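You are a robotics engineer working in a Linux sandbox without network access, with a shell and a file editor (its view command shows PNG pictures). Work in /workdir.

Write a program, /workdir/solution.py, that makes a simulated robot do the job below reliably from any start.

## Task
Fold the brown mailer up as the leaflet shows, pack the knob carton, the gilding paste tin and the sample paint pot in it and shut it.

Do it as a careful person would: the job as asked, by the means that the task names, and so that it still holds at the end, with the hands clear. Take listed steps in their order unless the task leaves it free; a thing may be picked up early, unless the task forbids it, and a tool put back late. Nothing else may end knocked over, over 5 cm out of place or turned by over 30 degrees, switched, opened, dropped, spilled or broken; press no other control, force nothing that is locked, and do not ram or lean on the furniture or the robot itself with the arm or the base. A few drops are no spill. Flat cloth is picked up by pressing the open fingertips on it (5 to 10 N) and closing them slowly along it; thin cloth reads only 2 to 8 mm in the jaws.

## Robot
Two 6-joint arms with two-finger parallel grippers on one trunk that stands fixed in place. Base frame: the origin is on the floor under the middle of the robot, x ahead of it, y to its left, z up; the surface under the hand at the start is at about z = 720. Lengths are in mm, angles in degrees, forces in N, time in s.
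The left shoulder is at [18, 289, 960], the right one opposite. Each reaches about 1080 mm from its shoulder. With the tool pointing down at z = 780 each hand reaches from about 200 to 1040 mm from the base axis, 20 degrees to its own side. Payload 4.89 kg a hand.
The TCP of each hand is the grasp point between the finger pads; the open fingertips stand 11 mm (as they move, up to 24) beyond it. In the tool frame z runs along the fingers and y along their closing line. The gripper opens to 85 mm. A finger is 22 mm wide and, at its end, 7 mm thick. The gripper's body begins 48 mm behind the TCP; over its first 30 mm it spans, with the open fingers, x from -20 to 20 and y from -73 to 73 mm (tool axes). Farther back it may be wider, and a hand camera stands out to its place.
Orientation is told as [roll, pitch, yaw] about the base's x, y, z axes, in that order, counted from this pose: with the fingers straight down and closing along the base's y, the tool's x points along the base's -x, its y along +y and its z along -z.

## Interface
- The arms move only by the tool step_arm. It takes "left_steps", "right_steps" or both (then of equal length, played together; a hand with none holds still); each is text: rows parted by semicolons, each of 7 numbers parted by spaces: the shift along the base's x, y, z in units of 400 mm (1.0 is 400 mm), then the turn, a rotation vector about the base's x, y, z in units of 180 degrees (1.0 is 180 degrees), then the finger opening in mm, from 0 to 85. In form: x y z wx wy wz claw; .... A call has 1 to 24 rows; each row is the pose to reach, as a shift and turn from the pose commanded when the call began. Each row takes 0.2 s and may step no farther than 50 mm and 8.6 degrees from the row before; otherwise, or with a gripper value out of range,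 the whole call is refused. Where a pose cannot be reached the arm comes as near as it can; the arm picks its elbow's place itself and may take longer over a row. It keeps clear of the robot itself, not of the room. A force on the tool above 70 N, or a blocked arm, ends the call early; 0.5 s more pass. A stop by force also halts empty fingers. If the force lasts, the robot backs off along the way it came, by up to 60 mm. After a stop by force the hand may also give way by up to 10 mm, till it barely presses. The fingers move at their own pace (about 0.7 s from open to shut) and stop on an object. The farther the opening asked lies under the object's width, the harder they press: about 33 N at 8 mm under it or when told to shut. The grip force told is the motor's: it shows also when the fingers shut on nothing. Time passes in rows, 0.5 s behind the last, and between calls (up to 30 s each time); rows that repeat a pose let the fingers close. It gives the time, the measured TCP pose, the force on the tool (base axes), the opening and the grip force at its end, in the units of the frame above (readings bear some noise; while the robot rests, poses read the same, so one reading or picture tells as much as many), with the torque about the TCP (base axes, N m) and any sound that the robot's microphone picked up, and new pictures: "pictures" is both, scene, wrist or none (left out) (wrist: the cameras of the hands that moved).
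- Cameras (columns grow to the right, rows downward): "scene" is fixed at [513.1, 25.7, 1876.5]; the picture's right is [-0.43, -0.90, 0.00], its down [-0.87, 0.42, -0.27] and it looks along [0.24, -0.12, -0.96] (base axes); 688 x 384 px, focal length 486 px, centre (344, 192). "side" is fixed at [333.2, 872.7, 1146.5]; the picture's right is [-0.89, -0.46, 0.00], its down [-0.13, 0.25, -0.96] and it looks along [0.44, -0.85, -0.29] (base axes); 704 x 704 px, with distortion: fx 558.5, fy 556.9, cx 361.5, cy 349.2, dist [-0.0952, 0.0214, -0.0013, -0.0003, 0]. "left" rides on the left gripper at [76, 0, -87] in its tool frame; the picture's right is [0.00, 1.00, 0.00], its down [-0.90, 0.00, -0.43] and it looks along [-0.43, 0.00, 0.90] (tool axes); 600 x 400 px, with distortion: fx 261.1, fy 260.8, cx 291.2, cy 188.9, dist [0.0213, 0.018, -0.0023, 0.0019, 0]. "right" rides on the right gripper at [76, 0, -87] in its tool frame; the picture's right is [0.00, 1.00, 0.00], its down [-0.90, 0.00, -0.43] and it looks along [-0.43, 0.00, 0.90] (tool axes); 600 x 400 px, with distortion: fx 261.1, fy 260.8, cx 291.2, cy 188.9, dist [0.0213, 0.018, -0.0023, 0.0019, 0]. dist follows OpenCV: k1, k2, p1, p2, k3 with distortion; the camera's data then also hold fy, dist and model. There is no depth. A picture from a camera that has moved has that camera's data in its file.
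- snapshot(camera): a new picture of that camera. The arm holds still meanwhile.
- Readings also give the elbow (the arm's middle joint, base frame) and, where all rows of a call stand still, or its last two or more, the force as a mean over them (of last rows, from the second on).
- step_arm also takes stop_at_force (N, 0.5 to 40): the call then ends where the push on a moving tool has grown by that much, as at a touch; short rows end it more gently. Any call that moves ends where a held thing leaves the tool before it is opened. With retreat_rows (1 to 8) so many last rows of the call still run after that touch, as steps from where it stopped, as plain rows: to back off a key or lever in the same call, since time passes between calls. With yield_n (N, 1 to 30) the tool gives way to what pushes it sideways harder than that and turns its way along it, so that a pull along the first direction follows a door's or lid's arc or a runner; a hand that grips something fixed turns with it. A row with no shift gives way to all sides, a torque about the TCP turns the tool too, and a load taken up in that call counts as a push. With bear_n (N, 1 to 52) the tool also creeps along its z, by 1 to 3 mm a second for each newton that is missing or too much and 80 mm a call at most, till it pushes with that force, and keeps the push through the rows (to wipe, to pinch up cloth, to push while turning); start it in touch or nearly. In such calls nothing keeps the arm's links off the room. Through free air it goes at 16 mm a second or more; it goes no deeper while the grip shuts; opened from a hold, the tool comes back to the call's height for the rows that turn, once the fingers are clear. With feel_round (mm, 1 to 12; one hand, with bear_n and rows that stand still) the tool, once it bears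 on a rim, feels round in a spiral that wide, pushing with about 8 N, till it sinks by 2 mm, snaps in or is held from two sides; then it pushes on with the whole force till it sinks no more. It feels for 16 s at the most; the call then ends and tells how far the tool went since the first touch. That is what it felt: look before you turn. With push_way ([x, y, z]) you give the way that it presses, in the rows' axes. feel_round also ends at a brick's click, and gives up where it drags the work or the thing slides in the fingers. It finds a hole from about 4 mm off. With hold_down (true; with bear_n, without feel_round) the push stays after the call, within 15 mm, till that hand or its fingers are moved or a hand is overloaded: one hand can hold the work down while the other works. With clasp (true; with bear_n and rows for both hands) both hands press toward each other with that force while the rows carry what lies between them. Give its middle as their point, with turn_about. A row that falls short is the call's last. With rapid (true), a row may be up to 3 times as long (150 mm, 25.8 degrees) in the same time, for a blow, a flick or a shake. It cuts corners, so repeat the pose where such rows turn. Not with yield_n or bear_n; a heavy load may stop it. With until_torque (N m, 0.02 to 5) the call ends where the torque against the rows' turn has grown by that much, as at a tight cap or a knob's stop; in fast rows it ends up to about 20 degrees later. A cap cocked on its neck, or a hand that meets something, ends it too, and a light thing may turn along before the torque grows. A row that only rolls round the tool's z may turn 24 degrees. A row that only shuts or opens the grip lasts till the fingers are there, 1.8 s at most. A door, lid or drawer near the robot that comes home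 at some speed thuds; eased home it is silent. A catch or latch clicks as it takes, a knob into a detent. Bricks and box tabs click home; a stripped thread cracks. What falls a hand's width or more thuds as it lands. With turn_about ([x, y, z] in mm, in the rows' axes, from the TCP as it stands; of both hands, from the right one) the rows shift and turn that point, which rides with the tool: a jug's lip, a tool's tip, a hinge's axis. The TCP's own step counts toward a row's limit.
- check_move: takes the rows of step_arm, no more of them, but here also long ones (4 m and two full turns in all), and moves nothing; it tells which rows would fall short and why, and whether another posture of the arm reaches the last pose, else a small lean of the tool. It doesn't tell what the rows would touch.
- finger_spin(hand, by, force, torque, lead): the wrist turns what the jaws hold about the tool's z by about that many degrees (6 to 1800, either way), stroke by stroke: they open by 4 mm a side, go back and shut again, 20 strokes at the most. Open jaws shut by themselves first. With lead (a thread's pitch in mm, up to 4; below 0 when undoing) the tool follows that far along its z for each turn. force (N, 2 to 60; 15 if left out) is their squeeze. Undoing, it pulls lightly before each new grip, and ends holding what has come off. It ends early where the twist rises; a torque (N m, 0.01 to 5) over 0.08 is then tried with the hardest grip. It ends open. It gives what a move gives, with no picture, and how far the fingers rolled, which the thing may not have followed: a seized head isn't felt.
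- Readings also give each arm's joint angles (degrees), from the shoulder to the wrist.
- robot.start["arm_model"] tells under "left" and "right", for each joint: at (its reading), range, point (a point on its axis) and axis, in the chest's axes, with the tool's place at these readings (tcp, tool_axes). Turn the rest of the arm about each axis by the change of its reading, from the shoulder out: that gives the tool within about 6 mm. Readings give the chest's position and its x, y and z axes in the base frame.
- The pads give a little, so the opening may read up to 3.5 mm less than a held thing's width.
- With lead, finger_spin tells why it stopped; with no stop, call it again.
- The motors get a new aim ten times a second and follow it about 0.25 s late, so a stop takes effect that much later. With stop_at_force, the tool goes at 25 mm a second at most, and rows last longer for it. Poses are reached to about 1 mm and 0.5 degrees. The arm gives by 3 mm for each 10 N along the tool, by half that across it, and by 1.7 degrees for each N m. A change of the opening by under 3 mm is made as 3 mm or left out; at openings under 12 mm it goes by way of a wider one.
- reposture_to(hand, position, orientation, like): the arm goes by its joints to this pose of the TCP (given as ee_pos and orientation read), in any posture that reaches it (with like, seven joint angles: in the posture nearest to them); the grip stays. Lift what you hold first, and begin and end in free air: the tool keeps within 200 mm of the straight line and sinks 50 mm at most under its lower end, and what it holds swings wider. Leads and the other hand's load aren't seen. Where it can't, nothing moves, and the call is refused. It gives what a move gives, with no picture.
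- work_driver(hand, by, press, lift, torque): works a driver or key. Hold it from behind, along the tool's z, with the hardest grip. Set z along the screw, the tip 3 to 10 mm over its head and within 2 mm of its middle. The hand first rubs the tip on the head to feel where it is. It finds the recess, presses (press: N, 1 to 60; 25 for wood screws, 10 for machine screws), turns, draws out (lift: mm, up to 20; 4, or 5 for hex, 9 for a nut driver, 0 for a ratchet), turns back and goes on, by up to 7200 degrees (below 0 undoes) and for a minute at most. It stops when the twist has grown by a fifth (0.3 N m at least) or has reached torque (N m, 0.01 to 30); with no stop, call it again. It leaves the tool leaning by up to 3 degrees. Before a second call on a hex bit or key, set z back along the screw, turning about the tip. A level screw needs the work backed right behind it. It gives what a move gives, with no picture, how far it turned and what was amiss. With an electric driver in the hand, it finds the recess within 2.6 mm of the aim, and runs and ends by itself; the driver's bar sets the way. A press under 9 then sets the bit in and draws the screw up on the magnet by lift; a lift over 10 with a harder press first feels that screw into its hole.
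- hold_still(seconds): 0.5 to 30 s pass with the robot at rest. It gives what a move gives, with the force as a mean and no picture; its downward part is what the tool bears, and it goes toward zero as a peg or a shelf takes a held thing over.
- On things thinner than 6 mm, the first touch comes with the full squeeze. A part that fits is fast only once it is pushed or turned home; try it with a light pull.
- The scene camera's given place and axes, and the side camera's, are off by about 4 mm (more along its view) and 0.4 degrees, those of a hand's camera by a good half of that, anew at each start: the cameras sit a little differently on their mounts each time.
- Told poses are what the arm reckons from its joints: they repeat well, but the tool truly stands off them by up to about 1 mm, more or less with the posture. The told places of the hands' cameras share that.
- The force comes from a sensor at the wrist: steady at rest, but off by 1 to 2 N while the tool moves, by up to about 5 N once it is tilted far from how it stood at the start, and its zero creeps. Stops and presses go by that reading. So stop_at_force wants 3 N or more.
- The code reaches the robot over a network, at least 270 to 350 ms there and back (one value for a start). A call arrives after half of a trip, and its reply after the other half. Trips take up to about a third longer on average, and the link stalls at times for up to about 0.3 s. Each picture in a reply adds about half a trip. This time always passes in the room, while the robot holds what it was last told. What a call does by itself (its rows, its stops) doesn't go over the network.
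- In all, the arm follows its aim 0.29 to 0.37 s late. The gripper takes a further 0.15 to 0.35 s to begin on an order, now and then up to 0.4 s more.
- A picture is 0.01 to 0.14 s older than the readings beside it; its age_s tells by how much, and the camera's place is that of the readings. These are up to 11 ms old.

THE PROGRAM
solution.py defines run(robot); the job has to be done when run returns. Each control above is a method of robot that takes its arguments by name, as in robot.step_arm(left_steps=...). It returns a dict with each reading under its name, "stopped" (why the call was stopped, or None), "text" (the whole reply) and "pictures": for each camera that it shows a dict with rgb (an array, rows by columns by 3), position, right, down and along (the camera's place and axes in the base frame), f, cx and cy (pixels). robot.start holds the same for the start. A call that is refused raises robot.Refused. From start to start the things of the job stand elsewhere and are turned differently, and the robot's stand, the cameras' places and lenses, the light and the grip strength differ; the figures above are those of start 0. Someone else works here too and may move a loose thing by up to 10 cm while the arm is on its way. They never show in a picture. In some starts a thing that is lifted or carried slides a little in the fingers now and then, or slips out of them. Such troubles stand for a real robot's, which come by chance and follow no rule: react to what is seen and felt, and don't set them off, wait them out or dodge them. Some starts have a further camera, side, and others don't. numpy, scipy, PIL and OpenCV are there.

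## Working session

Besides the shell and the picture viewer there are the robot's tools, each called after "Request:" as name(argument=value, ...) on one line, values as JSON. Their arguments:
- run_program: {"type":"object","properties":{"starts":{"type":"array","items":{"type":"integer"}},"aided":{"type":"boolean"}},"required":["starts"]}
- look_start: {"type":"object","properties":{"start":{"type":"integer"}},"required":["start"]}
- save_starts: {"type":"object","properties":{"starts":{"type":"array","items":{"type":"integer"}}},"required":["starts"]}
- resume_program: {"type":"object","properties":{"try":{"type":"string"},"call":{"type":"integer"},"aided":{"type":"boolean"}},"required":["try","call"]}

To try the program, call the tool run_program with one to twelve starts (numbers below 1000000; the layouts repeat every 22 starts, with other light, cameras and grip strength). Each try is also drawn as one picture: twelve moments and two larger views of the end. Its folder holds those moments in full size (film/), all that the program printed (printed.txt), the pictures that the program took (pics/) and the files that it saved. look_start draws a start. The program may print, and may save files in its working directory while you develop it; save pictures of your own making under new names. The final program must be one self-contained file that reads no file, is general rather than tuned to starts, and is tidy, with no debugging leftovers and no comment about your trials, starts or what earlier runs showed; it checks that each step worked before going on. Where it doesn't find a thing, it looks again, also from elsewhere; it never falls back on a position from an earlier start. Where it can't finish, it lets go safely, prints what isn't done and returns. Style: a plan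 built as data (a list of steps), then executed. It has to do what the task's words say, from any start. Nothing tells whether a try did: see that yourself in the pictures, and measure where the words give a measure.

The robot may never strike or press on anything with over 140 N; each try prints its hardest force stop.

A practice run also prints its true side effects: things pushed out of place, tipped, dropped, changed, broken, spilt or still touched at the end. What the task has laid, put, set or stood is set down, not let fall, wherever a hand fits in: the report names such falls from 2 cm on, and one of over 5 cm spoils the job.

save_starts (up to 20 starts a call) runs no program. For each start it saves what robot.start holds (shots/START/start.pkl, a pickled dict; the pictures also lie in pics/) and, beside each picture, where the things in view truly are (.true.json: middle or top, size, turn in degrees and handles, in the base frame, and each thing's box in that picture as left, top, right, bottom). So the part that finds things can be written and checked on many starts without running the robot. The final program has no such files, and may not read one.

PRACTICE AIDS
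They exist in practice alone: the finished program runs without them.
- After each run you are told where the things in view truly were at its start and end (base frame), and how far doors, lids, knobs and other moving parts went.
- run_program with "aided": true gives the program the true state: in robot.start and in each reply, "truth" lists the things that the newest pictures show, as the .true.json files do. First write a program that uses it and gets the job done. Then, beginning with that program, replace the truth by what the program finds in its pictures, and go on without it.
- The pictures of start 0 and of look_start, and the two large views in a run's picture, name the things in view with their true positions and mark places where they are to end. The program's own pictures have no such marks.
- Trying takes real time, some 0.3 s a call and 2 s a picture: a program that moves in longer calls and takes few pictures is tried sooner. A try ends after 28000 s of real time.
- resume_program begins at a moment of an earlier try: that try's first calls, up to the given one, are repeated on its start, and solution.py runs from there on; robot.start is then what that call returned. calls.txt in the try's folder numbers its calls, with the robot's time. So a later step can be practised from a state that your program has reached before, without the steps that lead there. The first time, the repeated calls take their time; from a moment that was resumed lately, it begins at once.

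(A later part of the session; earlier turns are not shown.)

Request:
run_program(starts=[113,115,116,117,118,120,121,122], aided=true)

```text
start 113: the program ran to its end; ended at 749 s after 276 calls; force stops 0; side effects: none; picture: runs/067_start113/film.png
truly, at the start (base frame, mm): brown mailer middle [692.0, -54.0, 721.0], turned -98.0 degrees; knob carton middle [873.0, -492.0, 743.0], turned 67.0 degrees; brown mailer inside top [696.0, -55.0, 723.0], turned -98.0 degrees; gilding paste tin middle [794.0, -460.0, 739.0], turned 67.0 degrees; sample paint pot middle [716.0, -427.0, 745.0], turned 67.0 degrees; brown mailer left front ear middle [624.0, 71.0, 721.0], turned to -0.0 degrees (shut 90.0, open 0.0); brown mailer front wall middle [607.0, -43.0, 721.0], turned to 0.0 degrees (shut 90.0, open 0.0); brown mailer left outer wall middle [708.0, 67.0, 721.0], turned to -0.0 degrees (shut 90.0, open 0.0); brown mailer left wall top middle [713.0, 99.0, 721.0], turned to 0.0 degrees (shut 90.0, open 0.0); brown mailer left inner wall middle [717.0, 131.0, 721.0], turned to 0.0 degrees (shut 90.0, open 0.0); brown mailer right front ear middle [593.0, -157.0, 721.0], turned to -0.0 degrees (shut 90.0, open 0.0); brown mailer left back ear middle [791.0, 48.0, 721.0], turned to 0.0 degrees (shut 90.0, open 0.0); order board middle [794.0, -460.0, 724.0], turned 67.0 degrees; brown mailer right outer wall middle [675.0, -176.0, 721.0], turned to -0.0 degrees (shut 90.0, open 0.0); brown mailer back wall middle [777.0, -66.0, 721.0], turned to -0.0 degrees (shut 90.0, open 0.0); brown mailer right wall top middle [671.0, -208.0, 721.0], turned to 0.0 degrees (shut 90.0, open 0.0)
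truly, at the end (base frame, mm): brown mailer middle [564.0, -7.0, 721.0], turned -88.0 degrees; knob carton middle [554.0, 24.0, 737.0], turned 93.0 degrees; brown mailer inside top [568.0, -7.0, 723.0], turned -88.0 degrees; gilding paste tin middle [591.0, -34.0, 733.0], turned 92.0 degrees; sample paint pot middle [542.0, -40.0, 740.0], turned 68.0 degrees; brown mailer left wall top middle [561.0, 83.0, 780.0], turned to 89.5 degrees (shut 90.0, open 0.0); brown mailer right wall top middle [568.0, -97.0, 780.0], turned to 90.4 degrees (shut 90.0, open 0.0); brown mailer left outer wall middle [561.0, 87.0, 751.0], turned to 89.5 degrees (shut 90.0, open 0.0); brown mailer left front ear middle [529.0, 82.0, 749.0], turned to 89.5 degrees (shut 90.0, open 0.0); brown mailer left inner wall middle [561.0, 80.0, 751.0], turned to 89.8 degrees (shut 90.0, open 0.0); brown mailer right outer wall middle [568.0, -100.0, 751.0], turned to 89.5 degrees (shut 90.0, open 0.0); brown mailer right front ear middle [536.0, -98.0, 749.0], turned to 89.5 degrees (shut 90.0, open 0.0); brown mailer left lid wing middle [562.0, 70.0, 756.0], turned to 103.3 degrees (shut 90.0, open 0.0); brown mailer left back ear middle [592.0, 84.0, 749.0], turned to 89.5 degrees (shut 90.0, open 0.0); brown mailer right inner wall middle [568.0, -93.0, 751.0], turned to 88.9 degrees (shut 90.0, open 0.0); brown mailer right lid wing middle [568.0, -84.0, 756.0], turned to 101.8 degrees (shut 90.0, open 0.0)
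truly, parts that move: brown mailer left front ear turns from 90 (shut) to 0 (open) degrees: -0 at the start, -0 to 166.9 on the way, 89.5 at the end; brown mailer front wall turns from 90 (shut) to 0 (open) degrees: 0 at the start, 0 to 132.8 on the way, 89.3 at the end; brown mailer left outer wall turns from 90 (shut) to 0 (open) degrees: -0 at the start, -0.1 to 92.5 on the way, 89.5 at the end; brown mailer left wall top turns from 90 (shut) to 0 (open) degrees: 0 at the start, -0.9 to 91 on the way, 89.5 at the end; brown mailer left inner wall turns from 90 (shut) to 0 (open) degrees: 0 at the start, 0 to 109.5 on the way, 89.8 at the end; brown mailer right front ear turns from 90 (shut) to 0 (open) degrees: -0 at the start, -0 to 163.7 on the way, 89.5 at the end; brown mailer left back ear turns from 90 (shut) to 0 (open) degrees: 0 at the start, -1.4 to 162.1 on the way, 89.5 at the end; brown mailer right outer wall turns from 90 (shut) to 0 (open) degrees: -0 at the start, -0 to 92.6 on the way, 89.5 at the end
lay the blank square
fold the front wall up
start the back wall's crease
fold the back wall up
fold the right ears in
fold the left ears in
raise the right flap
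raise the left flap
roll the left wall in
roll the right wall in
pack the knob carton
pack the gilding paste tin
pack the sample paint pot
fold the lid's wings and tuck
shut the lid
The mailer is folded, packed and shut.
sim 749 real 960 calls 276

start 115: the program ran to its end; ended at 764 s after 277 calls; force stops 0; side effects: none; picture: runs/067_start115/film.png
truly, at the start (base frame, mm): brown mailer middle [692.0, -116.0, 721.0], turned -83.0 degrees; knob carton middle [680.0, -465.0, 743.0], turned -98.0 degrees; brown mailer inside top [696.0, -116.0, 723.0], turned -83.0 degrees; gilding paste tin middle [764.0, -477.0, 739.0], turned -98.0 degrees; sample paint pot middle [848.0, -489.0, 745.0], turned -98.0 degrees; brown mailer left front ear middle [595.0, -12.0, 721.0], turned to -0.0 degrees (shut 90.0, open 0.0); brown mailer left outer wall middle [678.0, 6.0, 721.0], turned to -0.0 degrees (shut 90.0, open 0.0); brown mailer left wall top middle [674.0, 38.0, 721.0], turned to 0.0 degrees (shut 90.0, open 0.0); brown mailer front wall middle [607.0, -126.0, 721.0], turned to 0.0 degrees (shut 90.0, open 0.0); brown mailer left inner wall middle [671.0, 69.0, 721.0], turned to 0.0 degrees (shut 90.0, open 0.0); brown mailer right front ear middle [621.0, -240.0, 721.0], turned to -0.0 degrees (shut 90.0, open 0.0); brown mailer left back ear middle [762.0, 7.0, 721.0], turned to 0.0 degrees (shut 90.0, open 0.0); brown mailer back wall middle [777.0, -106.0, 721.0], turned to -0.0 degrees (shut 90.0, open 0.0); brown mailer right inner wall middle [713.0, -302.0, 721.0], turned to 0.0 degrees (shut 90.0, open 0.0); brown mailer right wall top middle [710.0, -270.0, 721.0], turned to 0.0 degrees (shut 90.0, open 0.0); brown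 mailer right outer wall middle [706.0, -238.0, 721.0], turned to -0.0 degrees (shut 90.0, open 0.0)
truly, at the end (base frame, mm): brown mailer middle [534.0, 4.0, 721.0], turned -90.0 degrees; knob carton middle [526.0, 36.0, 737.0], turned -91.0 degrees; brown mailer inside top [538.0, 4.0, 723.0], turned -90.0 degrees; gilding paste tin middle [559.0, -24.0, 733.0], turned -99.0 degrees; sample paint pot middle [511.0, -26.0, 740.0], turned -95.0 degrees; brown mailer left wall top middle [534.0, 94.0, 780.0], turned to 86.7 degrees (shut 90.0, open 0.0); brown mailer right wall top middle [533.0, -86.0, 779.0], turned to 91.8 degrees (shut 90.0, open 0.0); brown mailer left outer wall middle [534.0, 98.0, 751.0], turned to 89.5 degrees (shut 90.0, open 0.0); brown mailer left front ear middle [502.0, 94.0, 749.0], turned to 89.5 degrees (shut 90.0, open 0.0); brown mailer right front ear middle [501.0, -86.0, 749.0], turned to 89.5 degrees (shut 90.0, open 0.0); brown mailer right outer wall middle [533.0, -90.0, 751.0], turned to 89.5 degrees (shut 90.0, open 0.0); brown mailer left inner wall middle [534.0, 90.0, 751.0], turned to 92.6 degrees (shut 90.0, open 0.0); brown mailer left lid wing middle [535.0, 81.0, 756.0], turned to 103.3 degrees (shut 90.0, open 0.0); brown mailer left back ear middle [565.0, 94.0, 749.0], turned to 89.5 degrees (shut 90.0, open 0.0); brown mailer right inner wall middle [533.0, -82.0, 751.0], turned to 87.5 degrees (shut 90.0, open 0.0); brown mailer right lid wing middle [534.0, -74.0, 756.0], turned to 101.8 degrees (shut 90.0, open 0.0)
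truly, parts that move: brown mailer left front ear turns from 90 (shut) to 0 (open) degrees: -0 at the start, -0 to 162.9 on the way, 89.5 at the end; brown mailer left outer wall turns from 90 (shut) to 0 (open) degrees: -0 at the start, -0 to 93.9 on the way, 89.5 at the end; brown mailer left wall top turns from 90 (shut) to 0 (open) degrees: 0 at the start, -1.8 to 88.1 on the way, 86.7 at the end; brown mailer front wall turns from 90 (shut) to 0 (open) degrees: 0 at the start, 0 to 130.7 on the way, 89.3 at the end; brown mailer left inner wall turns from 90 (shut) to 0 (open) degrees: 0 at the start, 0 to 110.7 on the way, 92.6 at the end; brown mailer right front ear turns from 90 (shut) to 0 (open) degrees: -0 at the start, -0 to 162.7 on the way, 89.5 at the end; brown mailer left back ear turns from 90 (shut) to 0 (open) degrees: 0 at the start, -1.4 to 163.7 on the way, 89.5 at the end; brown mailer back wall turns from 90 (shut) to 0 (open) degrees: -0 at the start, -0 to 92.4 on the way, 90.9 at the end
lay the blank square
fold the front wall up
start the back wall's crease
fold the back wall up
fold the right ears in
fold the left ears in
raise the right flap
raise the left flap
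roll the left wall in
roll the right wall in
pack the knob carton
pack the gilding paste tin
pack the sample paint pot
fold the lid's wings and tuck
shut the lid
The mailer is folded, packed and shut.
sim 763 real 1020 calls 277

start 116: the program ran to its end; ended at 737 s after 275 calls; force stops 0; side effects: none; picture: runs/067_start116/film.png
truly, at the start (base frame, mm): brown mailer middle [714.0, -125.0, 721.0], turned -65.0 degrees; knob carton middle [800.0, -431.0, 743.0], turned 89.0 degrees; brown mailer inside top [717.0, -124.0, 723.0], turned -65.0 degrees; gilding paste tin middle [715.0, -429.0, 739.0], turned 89.0 degrees; sample paint pot middle [630.0, -428.0, 745.0], turned 89.0 degrees; brown mailer left front ear middle [589.0, -56.0, 721.0], turned to -0.0 degrees (shut 90.0, open 0.0); brown mailer left wall top middle [649.0, 16.0, 721.0], turned to 0.0 degrees (shut 90.0, open 0.0); brown mailer left inner wall middle [636.0, 44.0, 721.0], turned to 0.0 degrees (shut 90.0, open 0.0); brown mailer left outer wall middle [663.0, -14.0, 721.0], turned to -0.0 degrees (shut 90.0, open 0.0); brown mailer front wall middle [636.0, -161.0, 721.0], turned to 0.0 degrees (shut 90.0, open 0.0); brown mailer left back ear middle [742.0, 14.0, 721.0], turned to 0.0 degrees (shut 90.0, open 0.0); brown mailer back wall middle [792.0, -89.0, 721.0], turned to -0.0 degrees (shut 90.0, open 0.0); brown mailer left lid wing middle [826.0, 40.0, 721.0], turned to 0.0 degrees (shut 90.0, open 0.0); brown mailer right front ear middle [685.0, -265.0, 721.0], turned to -0.0 degrees (shut 90.0, open 0.0); brown mailer right outer wall middle [765.0, -237.0, 721.0], turned to -0.0 degrees (shut 90.0, open 0.0); order board middle [715.0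, -429.0, 724.0], turned 89.0 degrees
truly, at the end (base frame, mm): brown mailer middle [548.0, -4.0, 721.0], turned -91.0 degrees; knob carton middle [540.0, 28.0, 737.0], turned 90.0 degrees; brown mailer inside top [552.0, -4.0, 723.0], turned -91.0 degrees; gilding paste tin middle [572.0, -31.0, 733.0], turned 90.0 degrees; sample paint pot middle [524.0, -35.0, 740.0], turned 88.0 degrees; brown mailer left wall top middle [550.0, 86.0, 780.0], turned to 89.7 degrees (shut 90.0, open 0.0); brown mailer right wall top middle [547.0, -94.0, 780.0], turned to 90.3 degrees (shut 90.0, open 0.0); brown mailer left outer wall middle [550.0, 89.0, 751.0], turned to 89.5 degrees (shut 90.0, open 0.0); brown mailer left front ear middle [518.0, 86.0, 749.0], turned to 89.5 degrees (shut 90.0, open 0.0); brown mailer right front ear middle [515.0, -94.0, 749.0], turned to 89.5 degrees (shut 90.0, open 0.0); brown mailer right outer wall middle [546.0, -98.0, 751.0], turned to 89.5 degrees (shut 90.0, open 0.0); brown mailer left inner wall middle [550.0, 82.0, 751.0], turned to 89.6 degrees (shut 90.0, open 0.0); brown mailer right inner wall middle [547.0, -91.0, 751.0], turned to 89.0 degrees (shut 90.0, open 0.0); brown mailer left lid wing middle [550.0, 73.0, 756.0], turned to 103.3 degrees (shut 90.0, open 0.0); brown mailer left back ear middle [581.0, 85.0, 749.0], turned to 89.5 degrees (shut 90.0, open 0.0); brown mailer right lid wing middle [547.0, -83.0, 756.0], turned to 98.6 degrees (shut 90.0, open 0.0)
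truly, parts that move: brown mailer left front ear turns from 90 (shut) to 0 (open) degrees: -0 at the start, -0 to 164.4 on the way, 89.5 at the end; brown mailer left wall top turns from 90 (shut) to 0 (open) degrees: 0 at the start, -1.2 to 91.2 on the way, 89.7 at the end; brown mailer left inner wall turns from 90 (shut) to 0 (open) degrees: 0 at the start, 0 to 111.1 on the way, 89.6 at the end; brown mailer left outer wall turns from 90 (shut) to 0 (open) degrees: -0 at the start, -0.1 to 93.7 on the way, 89.5 at the end; brown mailer front wall turns from 90 (shut) to 0 (open) degrees: 0 at the start, 0 to 131.4 on the way, 89.3 at the end; brown mailer left back ear turns from 90 (shut) to 0 (open) degrees: 0 at the start, -1.3 to 161.9 on the way, 89.5 at the end; brown mailer back wall turns from 90 (shut) to 0 (open) degrees: -0 at the start, -0 to 92.4 on the way, 90.9 at the end; brown mailer left lid wing turns from 90 (shut) to 0 (open) degrees: 0 at the start, -3 to 172 on the way, 103.3 at the end
lay the blank square
fold the front wall up
start the back wall's crease
fold the back wall up
fold the right ears in
fold the left ears in
raise the right flap
raise the left flap
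roll the left wall in
roll the right wall in
pack the knob carton
pack the gilding paste tin
pack the sample paint pot
fold the lid's wings and tuck
shut the lid
The mailer is folded, packed and shut.
sim 737 real 958 calls 275

start 117: the program ran to its end; ended at 724 s after 274 calls; force stops 0; side effects: none; picture: runs/067_start117/film.png
truly, at the start (base frame, mm): brown mailer middle [750.0, -121.0, 721.0], turned -68.0 degrees; knob carton middle [755.0, -556.0, 743.0], turned 19.0 degrees; brown mailer inside top [754.0, -120.0, 723.0], turned -68.0 degrees; gilding paste tin middle [728.0, -476.0, 739.0], turned 19.0 degrees; sample paint pot middle [700.0, -396.0, 745.0], turned 19.0 degrees; brown mailer left front ear middle [629.0, -46.0, 721.0], turned to -0.0 degrees (shut 90.0, open 0.0); brown mailer left wall top middle [692.0, 22.0, 721.0], turned to 0.0 degrees (shut 90.0, open 0.0); brown mailer left outer wall middle [704.0, -8.0, 721.0], turned to -0.0 degrees (shut 90.0, open 0.0); brown mailer left inner wall middle [680.0, 52.0, 721.0], turned to 0.0 degrees (shut 90.0, open 0.0); brown mailer front wall middle [671.0, -153.0, 721.0], turned to 0.0 degrees (shut 90.0, open 0.0); brown mailer left back ear middle [785.0, 17.0, 721.0], turned to 0.0 degrees (shut 90.0, open 0.0); brown mailer right front ear middle [715.0, -259.0, 721.0], turned to -0.0 degrees (shut 90.0, open 0.0); brown mailer back wall middle [829.0, -89.0, 721.0], turned to -0.0 degrees (shut 90.0, open 0.0); order board middle [728.0, -476.0, 724.0], turned 19.0 degrees; brown mailer right outer wall middle [796.0, -235.0, 721.0], turned to -0.0 degrees (shut 90.0, open 0.0); brown mailer left lid wing middle [869.0, 38.0, 721.0], turned to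 0.0 degrees (shut 90.0, open 0.0)
truly, at the end (base frame, mm): brown mailer middle [566.0, -13.0, 721.0], turned -89.0 degrees; knob carton middle [556.0, 18.0, 737.0], turned -88.0 degrees; brown mailer inside top [570.0, -13.0, 723.0], turned -89.0 degrees; gilding paste tin middle [592.0, -41.0, 733.0], turned -89.0 degrees; sample paint pot middle [541.0, -45.0, 740.0], turned 19.0 degrees; brown mailer left wall top middle [564.0, 77.0, 780.0], turned to 87.3 degrees (shut 90.0, open 0.0); brown mailer right wall top middle [568.0, -103.0, 779.0], turned to 91.8 degrees (shut 90.0, open 0.0); brown mailer left outer wall middle [564.0, 80.0, 751.0], turned to 89.5 degrees (shut 90.0, open 0.0); brown mailer left front ear middle [532.0, 76.0, 749.0], turned to 89.5 degrees (shut 90.0, open 0.0); brown mailer right outer wall middle [568.0, -107.0, 751.0], turned to 89.5 degrees (shut 90.0, open 0.0); brown mailer left inner wall middle [564.0, 73.0, 751.0], turned to 92.0 degrees (shut 90.0, open 0.0); brown mailer right front ear middle [536.0, -104.0, 749.0], turned to 89.5 degrees (shut 90.0, open 0.0); brown mailer left lid wing middle [564.0, 64.0, 756.0], turned to 103.3 degrees (shut 90.0, open 0.0); brown mailer left back ear middle [595.0, 78.0, 749.0], turned to 89.5 degrees (shut 90.0, open 0.0); brown mailer right inner wall middle [568.0, -99.0, 751.0], turned to 87.5 degrees (shut 90.0, open 0.0); brown mailer right lid wing middle [568.0, -91.0, 756.0], turned to 101.7 degrees (shut 90.0, open 0.0)
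truly, parts that move: brown mailer left front ear turns from 90 (shut) to 0 (open) degrees: -0 at the start, -0 to 165.2 on the way, 89.5 at the end; brown mailer left wall top turns from 90 (shut) to 0 (open) degrees: 0 at the start, -1.5 to 88.7 on the way, 87.3 at the end; brown mailer left outer wall turns from 90 (shut) to 0 (open) degrees: -0 at the start, -0.1 to 93.2 on the way, 89.5 at the end; brown mailer left inner wall turns from 90 (shut) to 0 (open) degrees: 0 at the start, 0 to 106.6 on the way, 92 at the end; brown mailer front wall turns from 90 (shut) to 0 (open) degrees: 0 at the start, 0 to 132.2 on the way, 89.3 at the end; brown mailer left back ear turns from 90 (shut) to 0 (open) degrees: 0 at the start, -1.3 to 162.1 on the way, 89.5 at the end; brown mailer right front ear turns from 90 (shut) to 0 (open) degrees: -0 at the start, -0 to 163.4 on the way, 89.5 at the end; brown mailer back wall turns from 90 (shut) to 0 (open) degrees: -0 at the start, -0 to 92.4 on the way, 90.9 at the end
lay the blank square
fold the front wall up
start the back wall's crease
fold the back wall up
fold the right ears in
fold the left ears in
raise the right flap
raise the left flap
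roll the left wall in
roll the right wall in
pack the knob carton
pack the gilding paste tin
pack the sample paint pot
fold the lid's wings and tuck
shut the lid
The mailer is folded, packed and shut.
sim 724 real 943 calls 274

start 118: the program ran to its end; ended at 860 s after 325 calls; force stops 1, the hardest at 87 N; side effects: none; picture: runs/067_start118/film.png
truly, at the start (base frame, mm): brown mailer middle [703.0, -149.0, 721.0], turned -129.0 degrees; knob carton middle [719.0, -485.0, 743.0], turned -90.0 degrees; brown mailer inside top [706.0, -152.0, 723.0], turned -129.0 degrees; gilding paste tin middle [804.0, -485.0, 739.0], turned -90.0 degrees; sample paint pot middle [889.0, -485.0, 745.0], turned -90.0 degrees; brown mailer front wall middle [637.0, -96.0, 721.0], turned to 0.0 degrees (shut 90.0, open 0.0); brown mailer left front ear middle [710.0, -7.0, 721.0], turned to -0.0 degrees (shut 90.0, open 0.0); brown mailer right inner wall middle [585.0, -294.0, 721.0], turned to 0.0 degrees (shut 90.0, open 0.0); brown mailer right wall top middle [605.0, -270.0, 721.0], turned to 0.0 degrees (shut 90.0, open 0.0); brown mailer right front ear middle [565.0, -185.0, 721.0], turned to -0.0 degrees (shut 90.0, open 0.0); brown mailer left outer wall middle [780.0, -55.0, 721.0], turned to -0.0 degrees (shut 90.0, open 0.0); brown mailer right outer wall middle [626.0, -244.0, 721.0], turned to -0.0 degrees (shut 90.0, open 0.0); brown mailer left wall top middle [801.0, -29.0, 721.0], turned to 0.0 degrees (shut 90.0, open 0.0); brown mailer left inner wall middle [821.0, -5.0, 721.0], turned to 0.0 degrees (shut 90.0, open 0.0); brown mailer right back ear middle [696.0, -292.0, 721.0], turned to 0.0 degrees (shut 90.0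, open 0.0)
truly, at the end (base frame, mm): brown mailer middle [568.0, 19.0, 721.0], turned -79.0 degrees; knob carton middle [557.0, 44.0, 737.0], turned -78.0 degrees; brown mailer inside top [571.0, 19.0, 723.0], turned -79.0 degrees; gilding paste tin middle [600.0, -5.0, 733.0], turned -81.0 degrees; sample paint pot middle [548.0, -16.0, 740.0], turned -88.0 degrees; brown mailer left wall top middle [550.0, 107.0, 780.0], turned to 85.0 degrees (shut 90.0, open 0.0); brown mailer right wall top middle [585.0, -70.0, 779.0], turned to 91.3 degrees (shut 90.0, open 0.0); brown mailer left outer wall middle [550.0, 110.0, 751.0], turned to 89.5 degrees (shut 90.0, open 0.0); brown mailer left front ear middle [519.0, 101.0, 749.0], turned to 89.5 degrees (shut 90.0, open 0.0); brown mailer right front ear middle [553.0, -76.0, 749.0], turned to 89.5 degrees (shut 90.0, open 0.0); brown mailer right outer wall middle [585.0, -73.0, 751.0], turned to 89.5 degrees (shut 90.0, open 0.0); brown mailer left inner wall middle [551.0, 103.0, 752.0], turned to 94.3 degrees (shut 90.0, open 0.0); brown mailer left lid wing middle [553.0, 94.0, 756.0], turned to 103.3 degrees (shut 90.0, open 0.0); brown mailer right inner wall middle [584.0, -66.0, 751.0], turned to 88.0 degrees (shut 90.0, open 0.0); brown mailer left back ear middle [581.0, 113.0, 749.0], turned to 89.5 degrees (shut 90.0, open 0.0); brown mailer right lid wing middle [583.0, -58.0, 756.0], turned to 101.8 degrees (shut 90.0, open 0.0)
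truly, parts that move: brown mailer front wall turns from 90 (shut) to 0 (open) degrees: 0 at the start, -0.1 to 133.1 on the way, 89.3 at the end; brown mailer left front ear turns from 90 (shut) to 0 (open) degrees: -0 at the start, -0 to 162.8 on the way, 89.5 at the end; brown mailer right inner wall turns from 90 (shut) to 0 (open) degrees: 0 at the start, 0 to 108.4 on the way, 88 at the end; brown mailer right wall top turns from 90 (shut) to 0 (open) degrees: 0 at the start, -1.5 to 98 on the way, 91.3 at the end; brown mailer right front ear turns from 90 (shut) to 0 (open) degrees: -0 at the start, -0 to 164.8 on the way, 89.5 at the end; brown mailer left outer wall turns from 90 (shut) to 0 (open) degrees: -0 at the start, -0.1 to 92.4 on the way, 89.5 at the end; brown mailer right outer wall turns from 90 (shut) to 0 (open) degrees: -0 at the start, -0 to 93.2 on the way, 89.5 at the end; brown mailer left wall top turns from 90 (shut) to 0 (open) degrees: 0 at the start, -1 to 87.2 on the way, 85 at the end
lay the blank square
fold the front wall up
start the back wall's crease
fold the back wall up
fold the right ears in
fold the left ears in
raise the right flap
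raise the left flap
roll the left wall in
roll the right wall in
pack the knob carton
pack the gilding paste tin
pack the sample paint pot
  setback: a hand was stopped: stopped in row 1 (right hand): the force on the tool passed its limit at 87 N (the readings are from after the stop); the commanded pose is now the measured one
  check failed: the sample paint pot is not in the tray
pack the sample paint pot
fold the lid's wings and tuck
  setback: the wing is not between the fingers
  check failed: a wing is not turned in
fold the lid's wings and tuck
shut the lid
The mailer is folded, packed and shut.
sim 860 real 1088 calls 325

start 120: the program ran to its end; ended at 782 s after 293 calls; force stops 0; side effects: none; picture: runs/067_start120/film.png
truly, at the start (base frame, mm): brown mailer middle [795.0, -91.0, 721.0], turned 33.0 degrees; knob carton middle [672.0, -382.0, 743.0], turned -117.0 degrees; brown mailer inside top [793.0, -88.0, 723.0], turned 33.0 degrees; gilding paste tin middle [748.0, -421.0, 739.0], turned -117.0 degrees; sample paint pot middle [824.0, -459.0, 745.0], turned -117.0 degrees; order board middle [748.0, -421.0, 724.0], turned -117.0 degrees; brown mailer left lid wing middle [615.0, -5.0, 721.0], turned to 0.0 degrees (shut 90.0, open 0.0); brown mailer left back ear middle [653.0, -83.0, 721.0], turned to 0.0 degrees (shut 90.0, open 0.0); brown mailer tuck flap middle [659.0, 118.0, 721.0], turned to -0.0 degrees (shut 90.0, open 0.0); brown mailer lid middle [702.0, 51.0, 721.0], turned to -0.0 degrees (shut 90.0, open 0.0); brown mailer left inner wall middle [638.0, -193.0, 721.0], turned to 0.0 degrees (shut 90.0, open 0.0); brown mailer back wall middle [748.0, -20.0, 721.0], turned to -0.0 degrees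 (shut 90.0, open 0.0); brown mailer left front ear middle [744.0, -225.0, 721.0], turned to -0.0 degrees (shut 90.0, open 0.0); brown mailer left wall top middle [665.0, -176.0, 721.0], turned to 0.0 degrees (shut 90.0, open 0.0); brown mailer left outer wall middle [692.0, -158.0, 721.0], turned to -0.0 degrees (shut 90.0, open 0.0); brown mailer right lid wing middle [789.0, 108.0, 721.0], turned to 0.0 degrees (shut 90.0, open 0.0)
truly, at the end (base frame, mm): brown mailer middle [548.0, -3.0, 721.0], turned -88.0 degrees; knob carton middle [538.0, 29.0, 737.0], turned -87.0 degrees; brown mailer inside top [552.0, -3.0, 723.0], turned -88.0 degrees; gilding paste tin middle [573.0, -31.0, 733.0], turned -87.0 degrees; sample paint pot middle [527.0, -36.0, 740.0], turned -118.0 degrees; brown mailer left wall top middle [545.0, 87.0, 780.0], turned to 90.3 degrees (shut 90.0, open 0.0); brown mailer right wall top middle [551.0, -93.0, 779.0], turned to 92.0 degrees (shut 90.0, open 0.0); brown mailer left outer wall middle [545.0, 90.0, 751.0], turned to 89.5 degrees (shut 90.0, open 0.0); brown mailer left front ear middle [513.0, 86.0, 749.0], turned to 89.5 degrees (shut 90.0, open 0.0); brown mailer right front ear middle [519.0, -94.0, 749.0], turned to 89.5 degrees (shut 90.0, open 0.0); brown mailer right outer wall middle [551.0, -97.0, 751.0], turned to 89.5 degrees (shut 90.0, open 0.0); brown mailer left inner wall middle [545.0, 83.0, 751.0], turned to 89.0 degrees (shut 90.0, open 0.0); brown mailer right inner wall middle [551.0, -90.0, 751.0], turned to 87.3 degrees (shut 90.0, open 0.0); brown mailer left lid wing middle [546.0, 74.0, 756.0], turned to 103.3 degrees (shut 90.0, open 0.0); brown mailer left back ear middle [576.0, 88.0, 749.0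], turned to 89.5 degrees (shut 90.0, open 0.0); brown mailer right lid wing middle [551.0, -81.0, 756.0], turned to 101.8 degrees (shut 90.0, open 0.0)
truly, parts that move: brown mailer left lid wing turns from 90 (shut) to 0 (open) degrees: 0 at the start, -5.7 to 172 on the way, 103.3 at the end; brown mailer left back ear turns from 90 (shut) to 0 (open) degrees: 0 at the start, -1.2 to 162.9 on the way, 89.5 at the end; brown mailer tuck flap turns from 90 (shut) to 0 (open) degrees: -0 at the start, -0 to 114.3 on the way, 88.1 at the end; brown mailer lid turns from 90 (shut) to 0 (open) degrees: -0 at the start, -1.1 to 91.5 on the way, 91.5 at the end; brown mailer left inner wall turns from 90 (shut) to 0 (open) degrees: 0 at the start, 0 to 111.4 on the way, 89 at the end; brown mailer back wall turns from 90 (shut) to 0 (open) degrees: -0 at the start, -0 to 92.4 on the way, 90.9 at the end; brown mailer left front ear turns from 90 (shut) to 0 (open) degrees: -0 at the start, -0 to 163.5 on the way, 89.5 at the end; brown mailer left wall top turns from 90 (shut) to 0 (open) degrees: 0 at the start, -0.8 to 92.1 on the way, 90.3 at the end
lay the blank square
fold the front wall up
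start the back wall's crease
fold the back wall up
fold the right ears in
fold the left ears in
raise the right flap
raise the left flap
roll the left wall in
roll the right wall in
pack the knob carton
pack the gilding paste tin
pack the sample paint pot
fold the lid's wings and tuck
shut the lid
The mailer is folded, packed and shut.
sim 782 real 980 calls 293

start 121: the program ran to its end; ended at 847 s after 315 calls; force stops 0; side effects: none; picture: runs/067_start121/film.png
truly, at the start (base frame, mm): brown mailer middle [791.0, -100.0, 721.0], turned 37.0 degrees; knob carton middle [647.0, -441.0, 743.0], turned -100.0 degrees; brown mailer inside top [788.0, -97.0, 723.0], turned 37.0 degrees; gilding paste tin middle [731.0, -455.0, 739.0], turned -100.0 degrees; sample paint pot middle [815.0, -469.0, 745.0], turned -100.0 degrees; brown mailer tuck flap middle [642.0, 101.0, 721.0], turned to -0.0 degrees (shut 90.0, open 0.0); brown mailer lid middle [690.0, 36.0, 721.0], turned to -0.0 degrees (shut 90.0, open 0.0); brown mailer left lid wing middle [606.0, -24.0, 721.0], turned to 0.0 degrees (shut 90.0, open 0.0); brown mailer right lid wing middle [772.0, 99.0, 721.0], turned to 0.0 degrees (shut 90.0, open 0.0); brown mailer back wall middle [740.0, -31.0, 721.0], turned to -0.0 degrees (shut 90.0, open 0.0); brown mailer left back ear middle [648.0, -101.0, 721.0], turned to 0.0 degrees (shut 90.0, open 0.0); brown mailer right back ear middle [833.0, 36.0, 721.0], turned to 0.0 degrees (shut 90.0, open 0.0); order board middle [731.0, -455.0, 724.0], turned -100.0 degrees; brown mailer left outer wall middle [692.0, -173.0, 721.0], turned to -0.0 degrees (shut 90.0, open 0.0); brown mailer left wall top middle [666.0,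 -192.0, 721.0], turned to 0.0 degrees (shut 90.0, open 0.0); brown mailer right outer wall middle [889.0, -27.0, 721.0], turned to -0.0 degrees (shut 90.0, open 0.0)
truly, at the end (base frame, mm): brown mailer middle [536.0, -16.0, 721.0], turned -85.0 degrees; knob carton middle [525.0, 14.0, 737.0], turned -85.0 degrees; brown mailer inside top [540.0, -15.0, 723.0], turned -85.0 degrees; gilding paste tin middle [565.0, -42.0, 733.0], turned -84.0 degrees; sample paint pot middle [516.0, -48.0, 740.0], turned -98.0 degrees; brown mailer left wall top middle [529.0, 74.0, 780.0], turned to 88.7 degrees (shut 90.0, open 0.0); brown mailer right wall top middle [544.0, -106.0, 779.0], turned to 91.1 degrees (shut 90.0, open 0.0); brown mailer left outer wall middle [528.0, 77.0, 751.0], turned to 89.5 degrees (shut 90.0, open 0.0); brown mailer left front ear middle [497.0, 71.0, 749.0], turned to 89.5 degrees (shut 90.0, open 0.0); brown mailer right front ear middle [512.0, -108.0, 749.0], turned to 89.5 degrees (shut 90.0, open 0.0); brown mailer left inner wall middle [529.0, 70.0, 751.0], turned to 90.6 degrees (shut 90.0, open 0.0); brown mailer right outer wall middle [544.0, -109.0, 751.0], turned to 89.5 degrees (shut 90.0, open 0.0); brown mailer left lid wing middle [530.0, 61.0, 756.0], turned to 103.2 degrees (shut 90.0, open 0.0); brown mailer left back ear middle [560.0, 77.0, 749.0], turned to 89.5 degrees (shut 90.0, open 0.0); brown mailer right inner wall middle [543.0, -102.0, 751.0], turned to 88.2 degrees (shut 90.0, open 0.0); brown mailer right lid wing middle [543.0, -93.0, 756.0], turned to 101.9 degrees (shut 90.0, open 0.0)
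truly, parts that move: brown mailer tuck flap turns from 90 (shut) to 0 (open) degrees: -0 at the start, -0 to 115.5 on the way, 88.1 at the end; brown mailer lid turns from 90 (shut) to 0 (open) degrees: -0 at the start, -1.7 to 91.5 on the way, 91.5 at the end; brown mailer left lid wing turns from 90 (shut) to 0 (open) degrees: 0 at the start, -2.9 to 172 on the way, 103.2 at the end; brown mailer right lid wing turns from 90 (shut) to 0 (open) degrees: 0 at the start, -0.5 to 172 on the way, 101.9 at the end; brown mailer back wall turns from 90 (shut) to 0 (open) degrees: -0 at the start, -0 to 92.4 on the way, 90.9 at the end; brown mailer left back ear turns from 90 (shut) to 0 (open) degrees: 0 at the start, -1.4 to 161 on the way, 89.5 at the end; brown mailer right back ear turns from 90 (shut) to 0 (open) degrees: 0 at the start, -0.3 to 160.5 on the way, 89.5 at the end; brown mailer left outer wall turns from 90 (shut) to 0 (open) degrees: -0 at the start, -0.1 to 91.1 on the way, 89.5 at the end
lay the blank square
fold the front wall up
start the back wall's crease
fold the back wall up
fold the right ears in
fold the left ears in
raise the right flap
raise the left flap
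roll the left wall in
roll the right wall in
pack the knob carton
pack the gilding paste tin
pack the sample paint pot
fold the lid's wings and tuck
  setback: the wing is not between the fingers
  check failed: a wing is not turned in
fold the lid's wings and tuck
shut the lid
The mailer is folded, packed and shut.
sim 847 real 1078 calls 315

start 122: the program ran to its end; ended at 859 s after 331 calls; force stops 0; side effects: none; picture: runs/067_start122/film.png
truly, at the start (base frame, mm): brown mailer middle [672.0, -137.0, 722.0], turned -103.0 degrees; knob carton middle [791.0, -446.0, 743.0], turned 95.0 degrees; brown mailer inside top [675.0, -138.0, 723.0], turned -103.0 degrees; gilding paste tin middle [706.0, -453.0, 739.0], turned 95.0 degrees; sample paint pot middle [621.0, -461.0, 745.0], turned 95.0 degrees; brown mailer left front ear middle [616.0, -5.0, 722.0], turned to -0.0 degrees (shut 90.0, open 0.0); brown mailer left wall top middle [707.0, 14.0, 722.0], turned to -0.0 degrees (shut 90.0, open 0.0); brown mailer left inner wall middle [715.0, 45.0, 722.0], turned to -0.0 degrees (shut 90.0, open 0.0); brown mailer left outer wall middle [700.0, -17.0, 722.0], turned to -0.0 degrees (shut 90.0, open 0.0); order board middle [706.0, -453.0, 724.0], turned 95.0 degrees; brown mailer left back ear middle [780.0, -44.0, 722.0], turned to -0.0 degrees (shut 90.0, open 0.0); brown mailer front wall middle [589.0, -117.0, 722.0], turned to 0.0 degrees (shut 90.0, open 0.0); brown mailer right inner wall middle [629.0, -318.0, 722.0], turned to -0.0 degrees (shut 90.0, open 0.0); brown mailer back wall middle [755.0, -156.0, 722.0], turned to 0.3 degrees (shut 90.0, open 0.0); brown mailer right wall top middle [636.0, -287.0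, 722.0], turned to -0.0 degrees (shut 90.0, open 0.0); brown mailer left lid wing middle [861.0, -75.0, 723.0], turned to -0.0 degrees (shut 90.0, open 0.0)
truly, at the end (base frame, mm): brown mailer middle [511.0, -20.0, 721.0], turned -90.0 degrees; knob carton middle [501.0, 11.0, 737.0], turned 91.0 degrees; brown mailer inside top [515.0, -20.0, 723.0], turned -90.0 degrees; gilding paste tin middle [536.0, -49.0, 733.0], turned 94.0 degrees; sample paint pot middle [488.0, -50.0, 740.0], turned 98.0 degrees; brown mailer left wall top middle [510.0, 71.0, 779.0], turned to 92.1 degrees (shut 90.0, open 0.0); brown mailer right wall top middle [511.0, -110.0, 779.0], turned to 91.1 degrees (shut 90.0, open 0.0); brown mailer left outer wall middle [510.0, 74.0, 751.0], turned to 89.5 degrees (shut 90.0, open 0.0); brown mailer left front ear middle [479.0, 70.0, 749.0], turned to 89.5 degrees (shut 90.0, open 0.0); brown mailer right outer wall middle [512.0, -113.0, 751.0], turned to 89.5 degrees (shut 90.0, open 0.0); brown mailer right front ear middle [480.0, -110.0, 749.0], turned to 89.5 degrees (shut 90.0, open 0.0); brown mailer left inner wall middle [510.0, 67.0, 751.0], turned to 87.2 degrees (shut 90.0, open 0.0); brown mailer right inner wall middle [511.0, -106.0, 751.0], turned to 88.2 degrees (shut 90.0, open 0.0); brown mailer left lid wing middle [511.0, 57.0, 756.0], turned to 103.3 degrees (shut 90.0, open 0.0); brown mailer left back ear middle [542.0, 71.0, 749.0], turned to 89.5 degrees (shut 90.0, open 0.0); brown mailer right lid wing middle [512.0, -99.0, 756.0], turned to 96.6 degrees (shut 90.0, open 0.0)
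truly, parts that move: brown mailer left front ear turns from 90 (shut) to 0 (open) degrees: -0 at the start, -0 to 162.9 on the way, 89.5 at the end; brown mailer left wall top turns from 90 (shut) to 0 (open) degrees: -0 at the start, -1 to 94 on the way, 92.1 at the end; brown mailer left inner wall turns from 90 (shut) to 0 (open) degrees: -0 at the start, -0 to 109.2 on the way, 87.2 at the end; brown mailer left outer wall turns from 90 (shut) to 0 (open) degrees: -0 at the start, -0.1 to 92.6 on the way, 89.5 at the end; brown mailer left back ear turns from 90 (shut) to 0 (open) degrees: -0 at the start, -1.2 to 161.6 on the way, 89.5 at the end; brown mailer front wall turns from 90 (shut) to 0 (open) degrees: 0 at the start, 0 to 132.3 on the way, 89.3 at the end; brown mailer right inner wall turns from 90 (shut) to 0 (open) degrees: -0 at the start, -0 to 105 on the way, 88.2 at the end; brown mailer back wall turns from 90 (shut) to 0 (open) degrees: 0.3 at the start, -0 to 92.4 on the way, 90.9 at the end
lay the blank square
fold the front wall up
start the back wall's crease
  check failed: the mailer cannot be made out
start the back wall's crease
  setback: the front wall is not between the fingers
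  check failed: not folded far enough: back wall
start the back wall's crease
fold the back wall up
fold the right ears in
fold the left ears in
raise the right flap
raise the left flap
roll the left wall in
roll the right wall in
pack the knob carton
pack the gilding paste tin
pack the sample paint pot
fold the lid's wings and tuck
  setback: the wing is not between the fingers
  check failed: a wing is not turned in
fold the lid's wings and tuck
shut the lid
The mailer is folded, packed and shut.
sim 859 real 1358 calls 331
```

```bash
cd /workdir && cp -r src tmp/src_067; for d in runs/067_*; do echo $d $(grep TRUE $d/log.txt | tail -1 | cut -c1-200); done; cat tmp/seg.py | head -30; python3 tmp/seg.py '067_start118' 'pack the sample paint pot' 22 '^(xx)$' | cut -c1-200
```

```text
runs/067_start113 TRUE err [ 1.7 -0.1] 0.5 fw=89 bw=91 l=92 t=88 lfe=90 lbe=90 low=90 lwt=90 liw=90 lw=103 rwt=90
runs/067_start115 TRUE err [ 1.9 -0.9] -0.44 fw=89 bw=91 l=92 t=88 lfe=90 lbe=90 low=90 lwt=87 liw=93 lw=103 rwt=92
runs/067_start116 TRUE err [ 0.8 -1.8] -0.23 fw=89 l=92 t=88 lfe=90 lbe=90 low=90 lwt=90 liw=90 lw=103 rwt=90 rw=99
runs/067_start117 TRUE err [2.9 0.4] 0.35 fw=89 bw=91 l=92 t=88 lfe=90 lbe=90 low=90 lwt=87 liw=92 lw=103 rwt=92
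runs/067_start118 TRUE err [ 1.3 -1.8] 0.12 fw=89 bw=91 l=91 t=88 lfe=90 lbe=90 low=90 lwt=85 liw=94 lw=103 rwt=91
runs/067_start120 TRUE err [ 1.3 -0.5] -0.25 fw=89 l=92 t=88 lfe=90 lbe=90 low=90 lwt=90 liw=89 lw=103 row=90 rwt=92
runs/067_start121 TRUE err [ 1.9 -3.9] -0.13 fw=89 bw=91 l=92 t=88 lfe=90 lbe=90 low=90 lwt=89 liw=91 lw=103 rwt=91
runs/067_start122 TRUE err [1.2 0.3] 0.17 fw=89 bw=91 l=92 t=88 lfe=90 lbe=90 low=90 lwt=92 liw=87 lw=103 rwt=91
"""seg.py run 'title' n [regex of folds to keep] [skip]"""
import sys,re,glob
run,title,n=sys.argv[1],sys.argv[2],int(sys.argv[3]); keep=sys.argv[4] if len(sys.argv)>4 else '.'; skip=int(sys.argv[5]) if len(sys.argv)>5 else 0
for d in sorted(glob.glob('/workdir/runs/'+run)):
    L=open(d+'/log.txt').read().split('\n'); i=[k for k,l in enumerate(L) if l.startswith('STEP '+title)]
    print('==',d.split('/')[-1])
    if not i: continue
    for l in L[i[0]+2+skip:i[0]+2+skip+n]:
        l=re.sub(r' +',' ',l); l=re.sub(r'\.(?=[ \]])','',l).replace('[ ','[').replace(' ]',']').replace('-0 ','0 ').replace('-0]','0]')
        l=re.sub(r'(t\d+)/\d+',r'\1',l); l=re.sub(r'(left|right) hand out of reach.*?(?=\||$)','OOR ',l); l=re.sub(r'row \d+ \((left|right)\): the held thing left the tool;?','LEFT-TOOL',l)
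        l=re.sub(r' ?\b([a-z]+)=-?\d+',lambda m:m[0] if re.match(keep,m[1]) else '',l)
        print(l[:200])
== 067_start118
229 t598 r [459.6 190.5 360.5] F[1 0 0] w0.0/23 | [14.1 18.7] 1.0 LF:90 LB:90
230 snapshot right
 TOP ['sample paint pot'] floor 9.0 r 260 0.56 [972 -270 729] az 0 err [83 215] true z 745 yaw -90
231 t600 r [249.4 80.3 360.1] F[1 1 1] w0.0/22 | [14.1 18.7] 1.0 LF:90 LB:90
232 snapshot right
 TOP ['sample paint pot'] floor 9.0 r 260 0.86 [584 -52 729] az 0 err [-305 433] true z 745 yaw -90
233 t604 r [53 91.4 190.3] F[12 1 24] w0.0/23 | [-26 23.1] 9.2 RB:90 RF:89
234 t605 r [51.4 90.8 187] F[5 0 10] w6.3/0 row 1 (right): F passed its limit at 87 N (t | [-32.8 22.2] 9.6 RB:90 RF:90
## setback: a hand was stopped: stopped in row 1 (right hand): the force on the tool passed its limit at 87 N (the readings are from after the stop); the commanded pose is now the measured one
235 t606 l [-245.7 -26.6 170.3] F[0 1 0] w0.0/22 | [-33.1 22.1] 9.9 RB:90 RF:89
236 t608 r [49 90.9 186.5] F[1 1 8] w0.0/0 | [-33.1 22.1] 9.9 RB:90 RF:89
237 t610 l [-245 -26.9 240.5] F[0 0 0] w0.0/22 | [-33.2 22.3] 9.7 RB:90 RF:89
238 t612 r [51.5 90.9 255.1] F[1 0 0] w0.0/0 | [-33 22.1] 9.2 RB:89 RF:90
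239 t615 l [-259.3 -39.9 170.2] F[0 0 0] w0.0/22 r [260.2 -40.1 170] F[1 0 0] w0.0/0 | [-32.9 21.8] 9.0 LF:89 LB:90 RF:91
240 t618 r [0.4 -20.1 249.9] F[0 0 0] w0.0/0 | [-33 21.9] 9.2 LF:89 LB:90
241 snapshot right
242 t622 r [259.8 -40.5 169.9] F[1 0 1] w0.0/0 | [0.7 0.3] 0.3 LF:89 LB:90 RF:90
 LOOK look c242 [561.5 33.6] -81.0 share 0.98
 TRUE err [-0.7 -0.2] -0.16
 TOP ['sample paint pot'] floor 3.0 r 80 0.71 [541 56 723] az 0 err [-348 541] true z 745 yaw -90
## check failed: the sample paint pot is not in the tray
## pack the sample paint pot
```

```bash
cd /workdir && python3 tmp/seg.py '067_start12[012]' "fold the lid's wings and tuck" 14 '^(l|lw|rw|t)$' | cut -c1-180
```

```text
== 067_start120
254 t658 r [90.5 -12.6 43.4] F[-2 1 0] w36.0/0 | [-0.1 1.6] 0.1 RF:90 RB:90
255 t660 r [90.7 -13 43.2] F[-2 0 0] w9.7/30 | [-0.4 1.6] 0.1 RF:90 RB:90 LF:89
256 t662 r [90.6 -13 43] F[1 -3 25] w9.7/30 | [-0.6 2] 0.3 RF:89 RB:89 LF:89
257 t667 l [-135.5 110.1 128.3] F[1 1 0] w44.8/0 | [-0.6 2] 0.3 RF:89 RB:89 LB:90
258 t672 l [-68.6 56.3 129.6] F[0 3 0] w8.4/10 | [-1 2.6] 0.0 lw=172 RF:89 RB:90
259 t678 l [-68.8 56.1 129.8] F[-2 3 1] w8.4/10 | [-1 2.6] 0.0 lw=172 RF:89 RB:90
260 t680 r [89.7 -12.5 30.1] F[-2 1 0] w36.4/0 | [1.2 2.4] 0.7 lw=172 RF:89 RB:90 LB:90
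261 t682 r [90.2 -50.7 89] F[-2 1 0] w36.4/0 | [1.2 2.4] 0.7 lw=172 RF:89 LB:90 RB:90
262 t684 r [229.8 -6.4 133.1] F[-1 0 0] w45.2/0 | [1.3 2.5] 0.9 lw=172 LB:89 LF:90
263 t690 r [134.8 109.8 128] F[1 3 2] w45.2/0 | [1.3 2.5] 0.9 lw=172 LB:89 RB:89
264 t695 r [68.2 56.6 129.6] F[2 4 2] w8.4/8 | [0.2 0.7] -0.4 lw=172 rw=172 LB:90 RB:88
265 t701 r [68.2 56.6 129.6] F[2 4 2] w8.4/9 | [0.2 1.2] -0.4 lw=172 rw=172 LB:90 RB:88
266 t704 r [138.4 54.7 128.1] F[0 3 3] w49.6/0 | [1.2 2.5] 1.2 lw=172 rw=102 LB:89 RB:90
267 t707 r [-5 78 229.5] F[0 0 0] w0.0/24 | [1.5 2.8] 1.2 lw=172 rw=102 LB:89 LF:90
== 067_start121
255 t664 r [90 -13.2 43.6] F[1 -1 0] w36.0/0 | [0.4 2] 0.1 RF:90 RB:90 LF:89
256 t666 r [90.1 -13.2 43.6] F[1 0 1] w9.6/29 | [-0.6 1.8] 0.2 RF:90 RB:90 LF:89
257 t668 r [89.9 -13.2 43.3] F[4 -4 25] w9.6/28 | [-0.6 1.8] 0.2 RF:90 RB:90 LF:89
258 t673 l [-135.9 109.3 128.4] F[-1 0 1] w44.9/0 | [-0.6 2] 0.1 RF:90 RB:90 LB:90
259 t682 l [-71.7 58 130.1] F[-12 2 2] w33.6/11 | [0.7 7.7] -2.9 lw=98 RF:90 RB:90 LB:80
260 t688 l [-71.5 57.8 130] F[-11 2 2] w33.6/11 | [0.7 7.7] -2.9 lw=98 RF:90 RB:90 LB:80
## setback: the wing is not between the fingers
261 t690 l [-72.9 58.5 129.6] F[-6 0 -2] w33.6/11 | [0.7 7.7] -2.9 lw=93 RF:90 RB:90 LB:81
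262 t696 l [-74.5 58.6 129.7] F[-6 1 -1] w64.3/0 | [-0.4 4.8] -1.0 l=6 lw=87 RF:90 RB:90 LB:82
263 t698 r [91.2 -11.7 40] F[7 -4 30] w9.6/29 | [-0.5 4.9] -0.6 l=6 lw=87 RF:89 RB:91 LB:80
264 t700 r [91.8 -12.8 40.5] F[3 -2 0] w34.4/0 | [13.1 0.5] -0.4 l=4 lw=74 RF:90 RB:90 LB:86
265 t702 l [-128.5 58.6 169.7] F[0 -1 0] w59.2/0 | [11.2 -5.6] 2.9 lw=57 RF:90 RB:89
266 t704 r [92.2 -49.4 105.4] F[1 -1 -1] w34.4/0 | [11.1 -5.6] 3.0 lw=57 RF:90 RB:89
267 t710 l [-260.4 -40.1 170.3] F[0 -1 0] w0.0/22 r [260.2 -40.1 170.3] F[0 0 0] w0.0/21 | [11.3 -5.3] 2.7 lw=57 RF:90 RB:89 LF:90
== 067_start122
270 t681 r [89.8 -13 43.7] F[1 0 -2] w36.0/0 | [0.3 0.1] -0.4 RF:89 RB:90
271 t682 r [89.8 -12.9 43.8] F[1 0 -2] w9.7/27 | [0 -0.6] 0.0 RF:89 RB:90
272 t684 r [89.6 -13.1 43.4] F[4 -4 24] w9.7/27 | [0 -0.6] 0.0 RF:89 RB:89
273 t689 l [-135 109.5 128.5] F[1 3 5] w45.7/0 | [0 -0.6] 0.0 RF:89 RB:89 LB:89
274 t699 l [-69.7 55.7 130.5] F[-7 4 5] w34.6/8 | [0.2 5.1] -3.0 lw=95 RF:88 RB:90 LB:79
275 t704 l [-69.7 55.7 130.2] F[-8 4 4] w34.6/9 | [0.2 5.4] -3.0 lw=96 RF:87 RB:90 LB:79
## setback: the wing is not between the fingers
276 t706 l [-70.3 55.6 129.9] F[-4 4 2] w34.6/8 | [0.2 5.4] -3.0 lw=95 RF:87 RB:90 LB:80
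277 t712 l [-72 55.7 129.6] F[-4 4 4] w65.2/1 | [-0.8 2.9] -1.6 l=5 lw=91 RF:88 RB:90 LB:81
278 t713 r [90.2 -12.1 38.3] F[7 -4 30] w9.7/27 | [-0.8 2.9] -1.6 l=5 lw=91 RF:88 RB:90 LB:81
279 t716 r [92.8 -12.7 38.7] F[3 -1 -1] w34.9/0 | [14.2 -0.6] -1.1 l=5 lw=76 RF:89 RB:90 LB:86
280 t719 l [-126.5 55.9 170.9] F[1 3 5] w59.8/0 | [12.2 -6.6] 2.0 lw=56 RF:89 RB:90
281 t720 r [91.7 -49.9 102.8] F[1 0 -3] w34.6/0 | [11.4 -7.2] 1.7 lw=56 RF:89 RB:90
282 t726 l [-259.9 -40.1 170.4] F[0 1 0] w0.0/21 r [259.5 -40.8 170.9] F[0 0 0] w0.0/19 | [11.5 -6.9] 1.6 lw=56 RF:89 RB:90 LF:89
```

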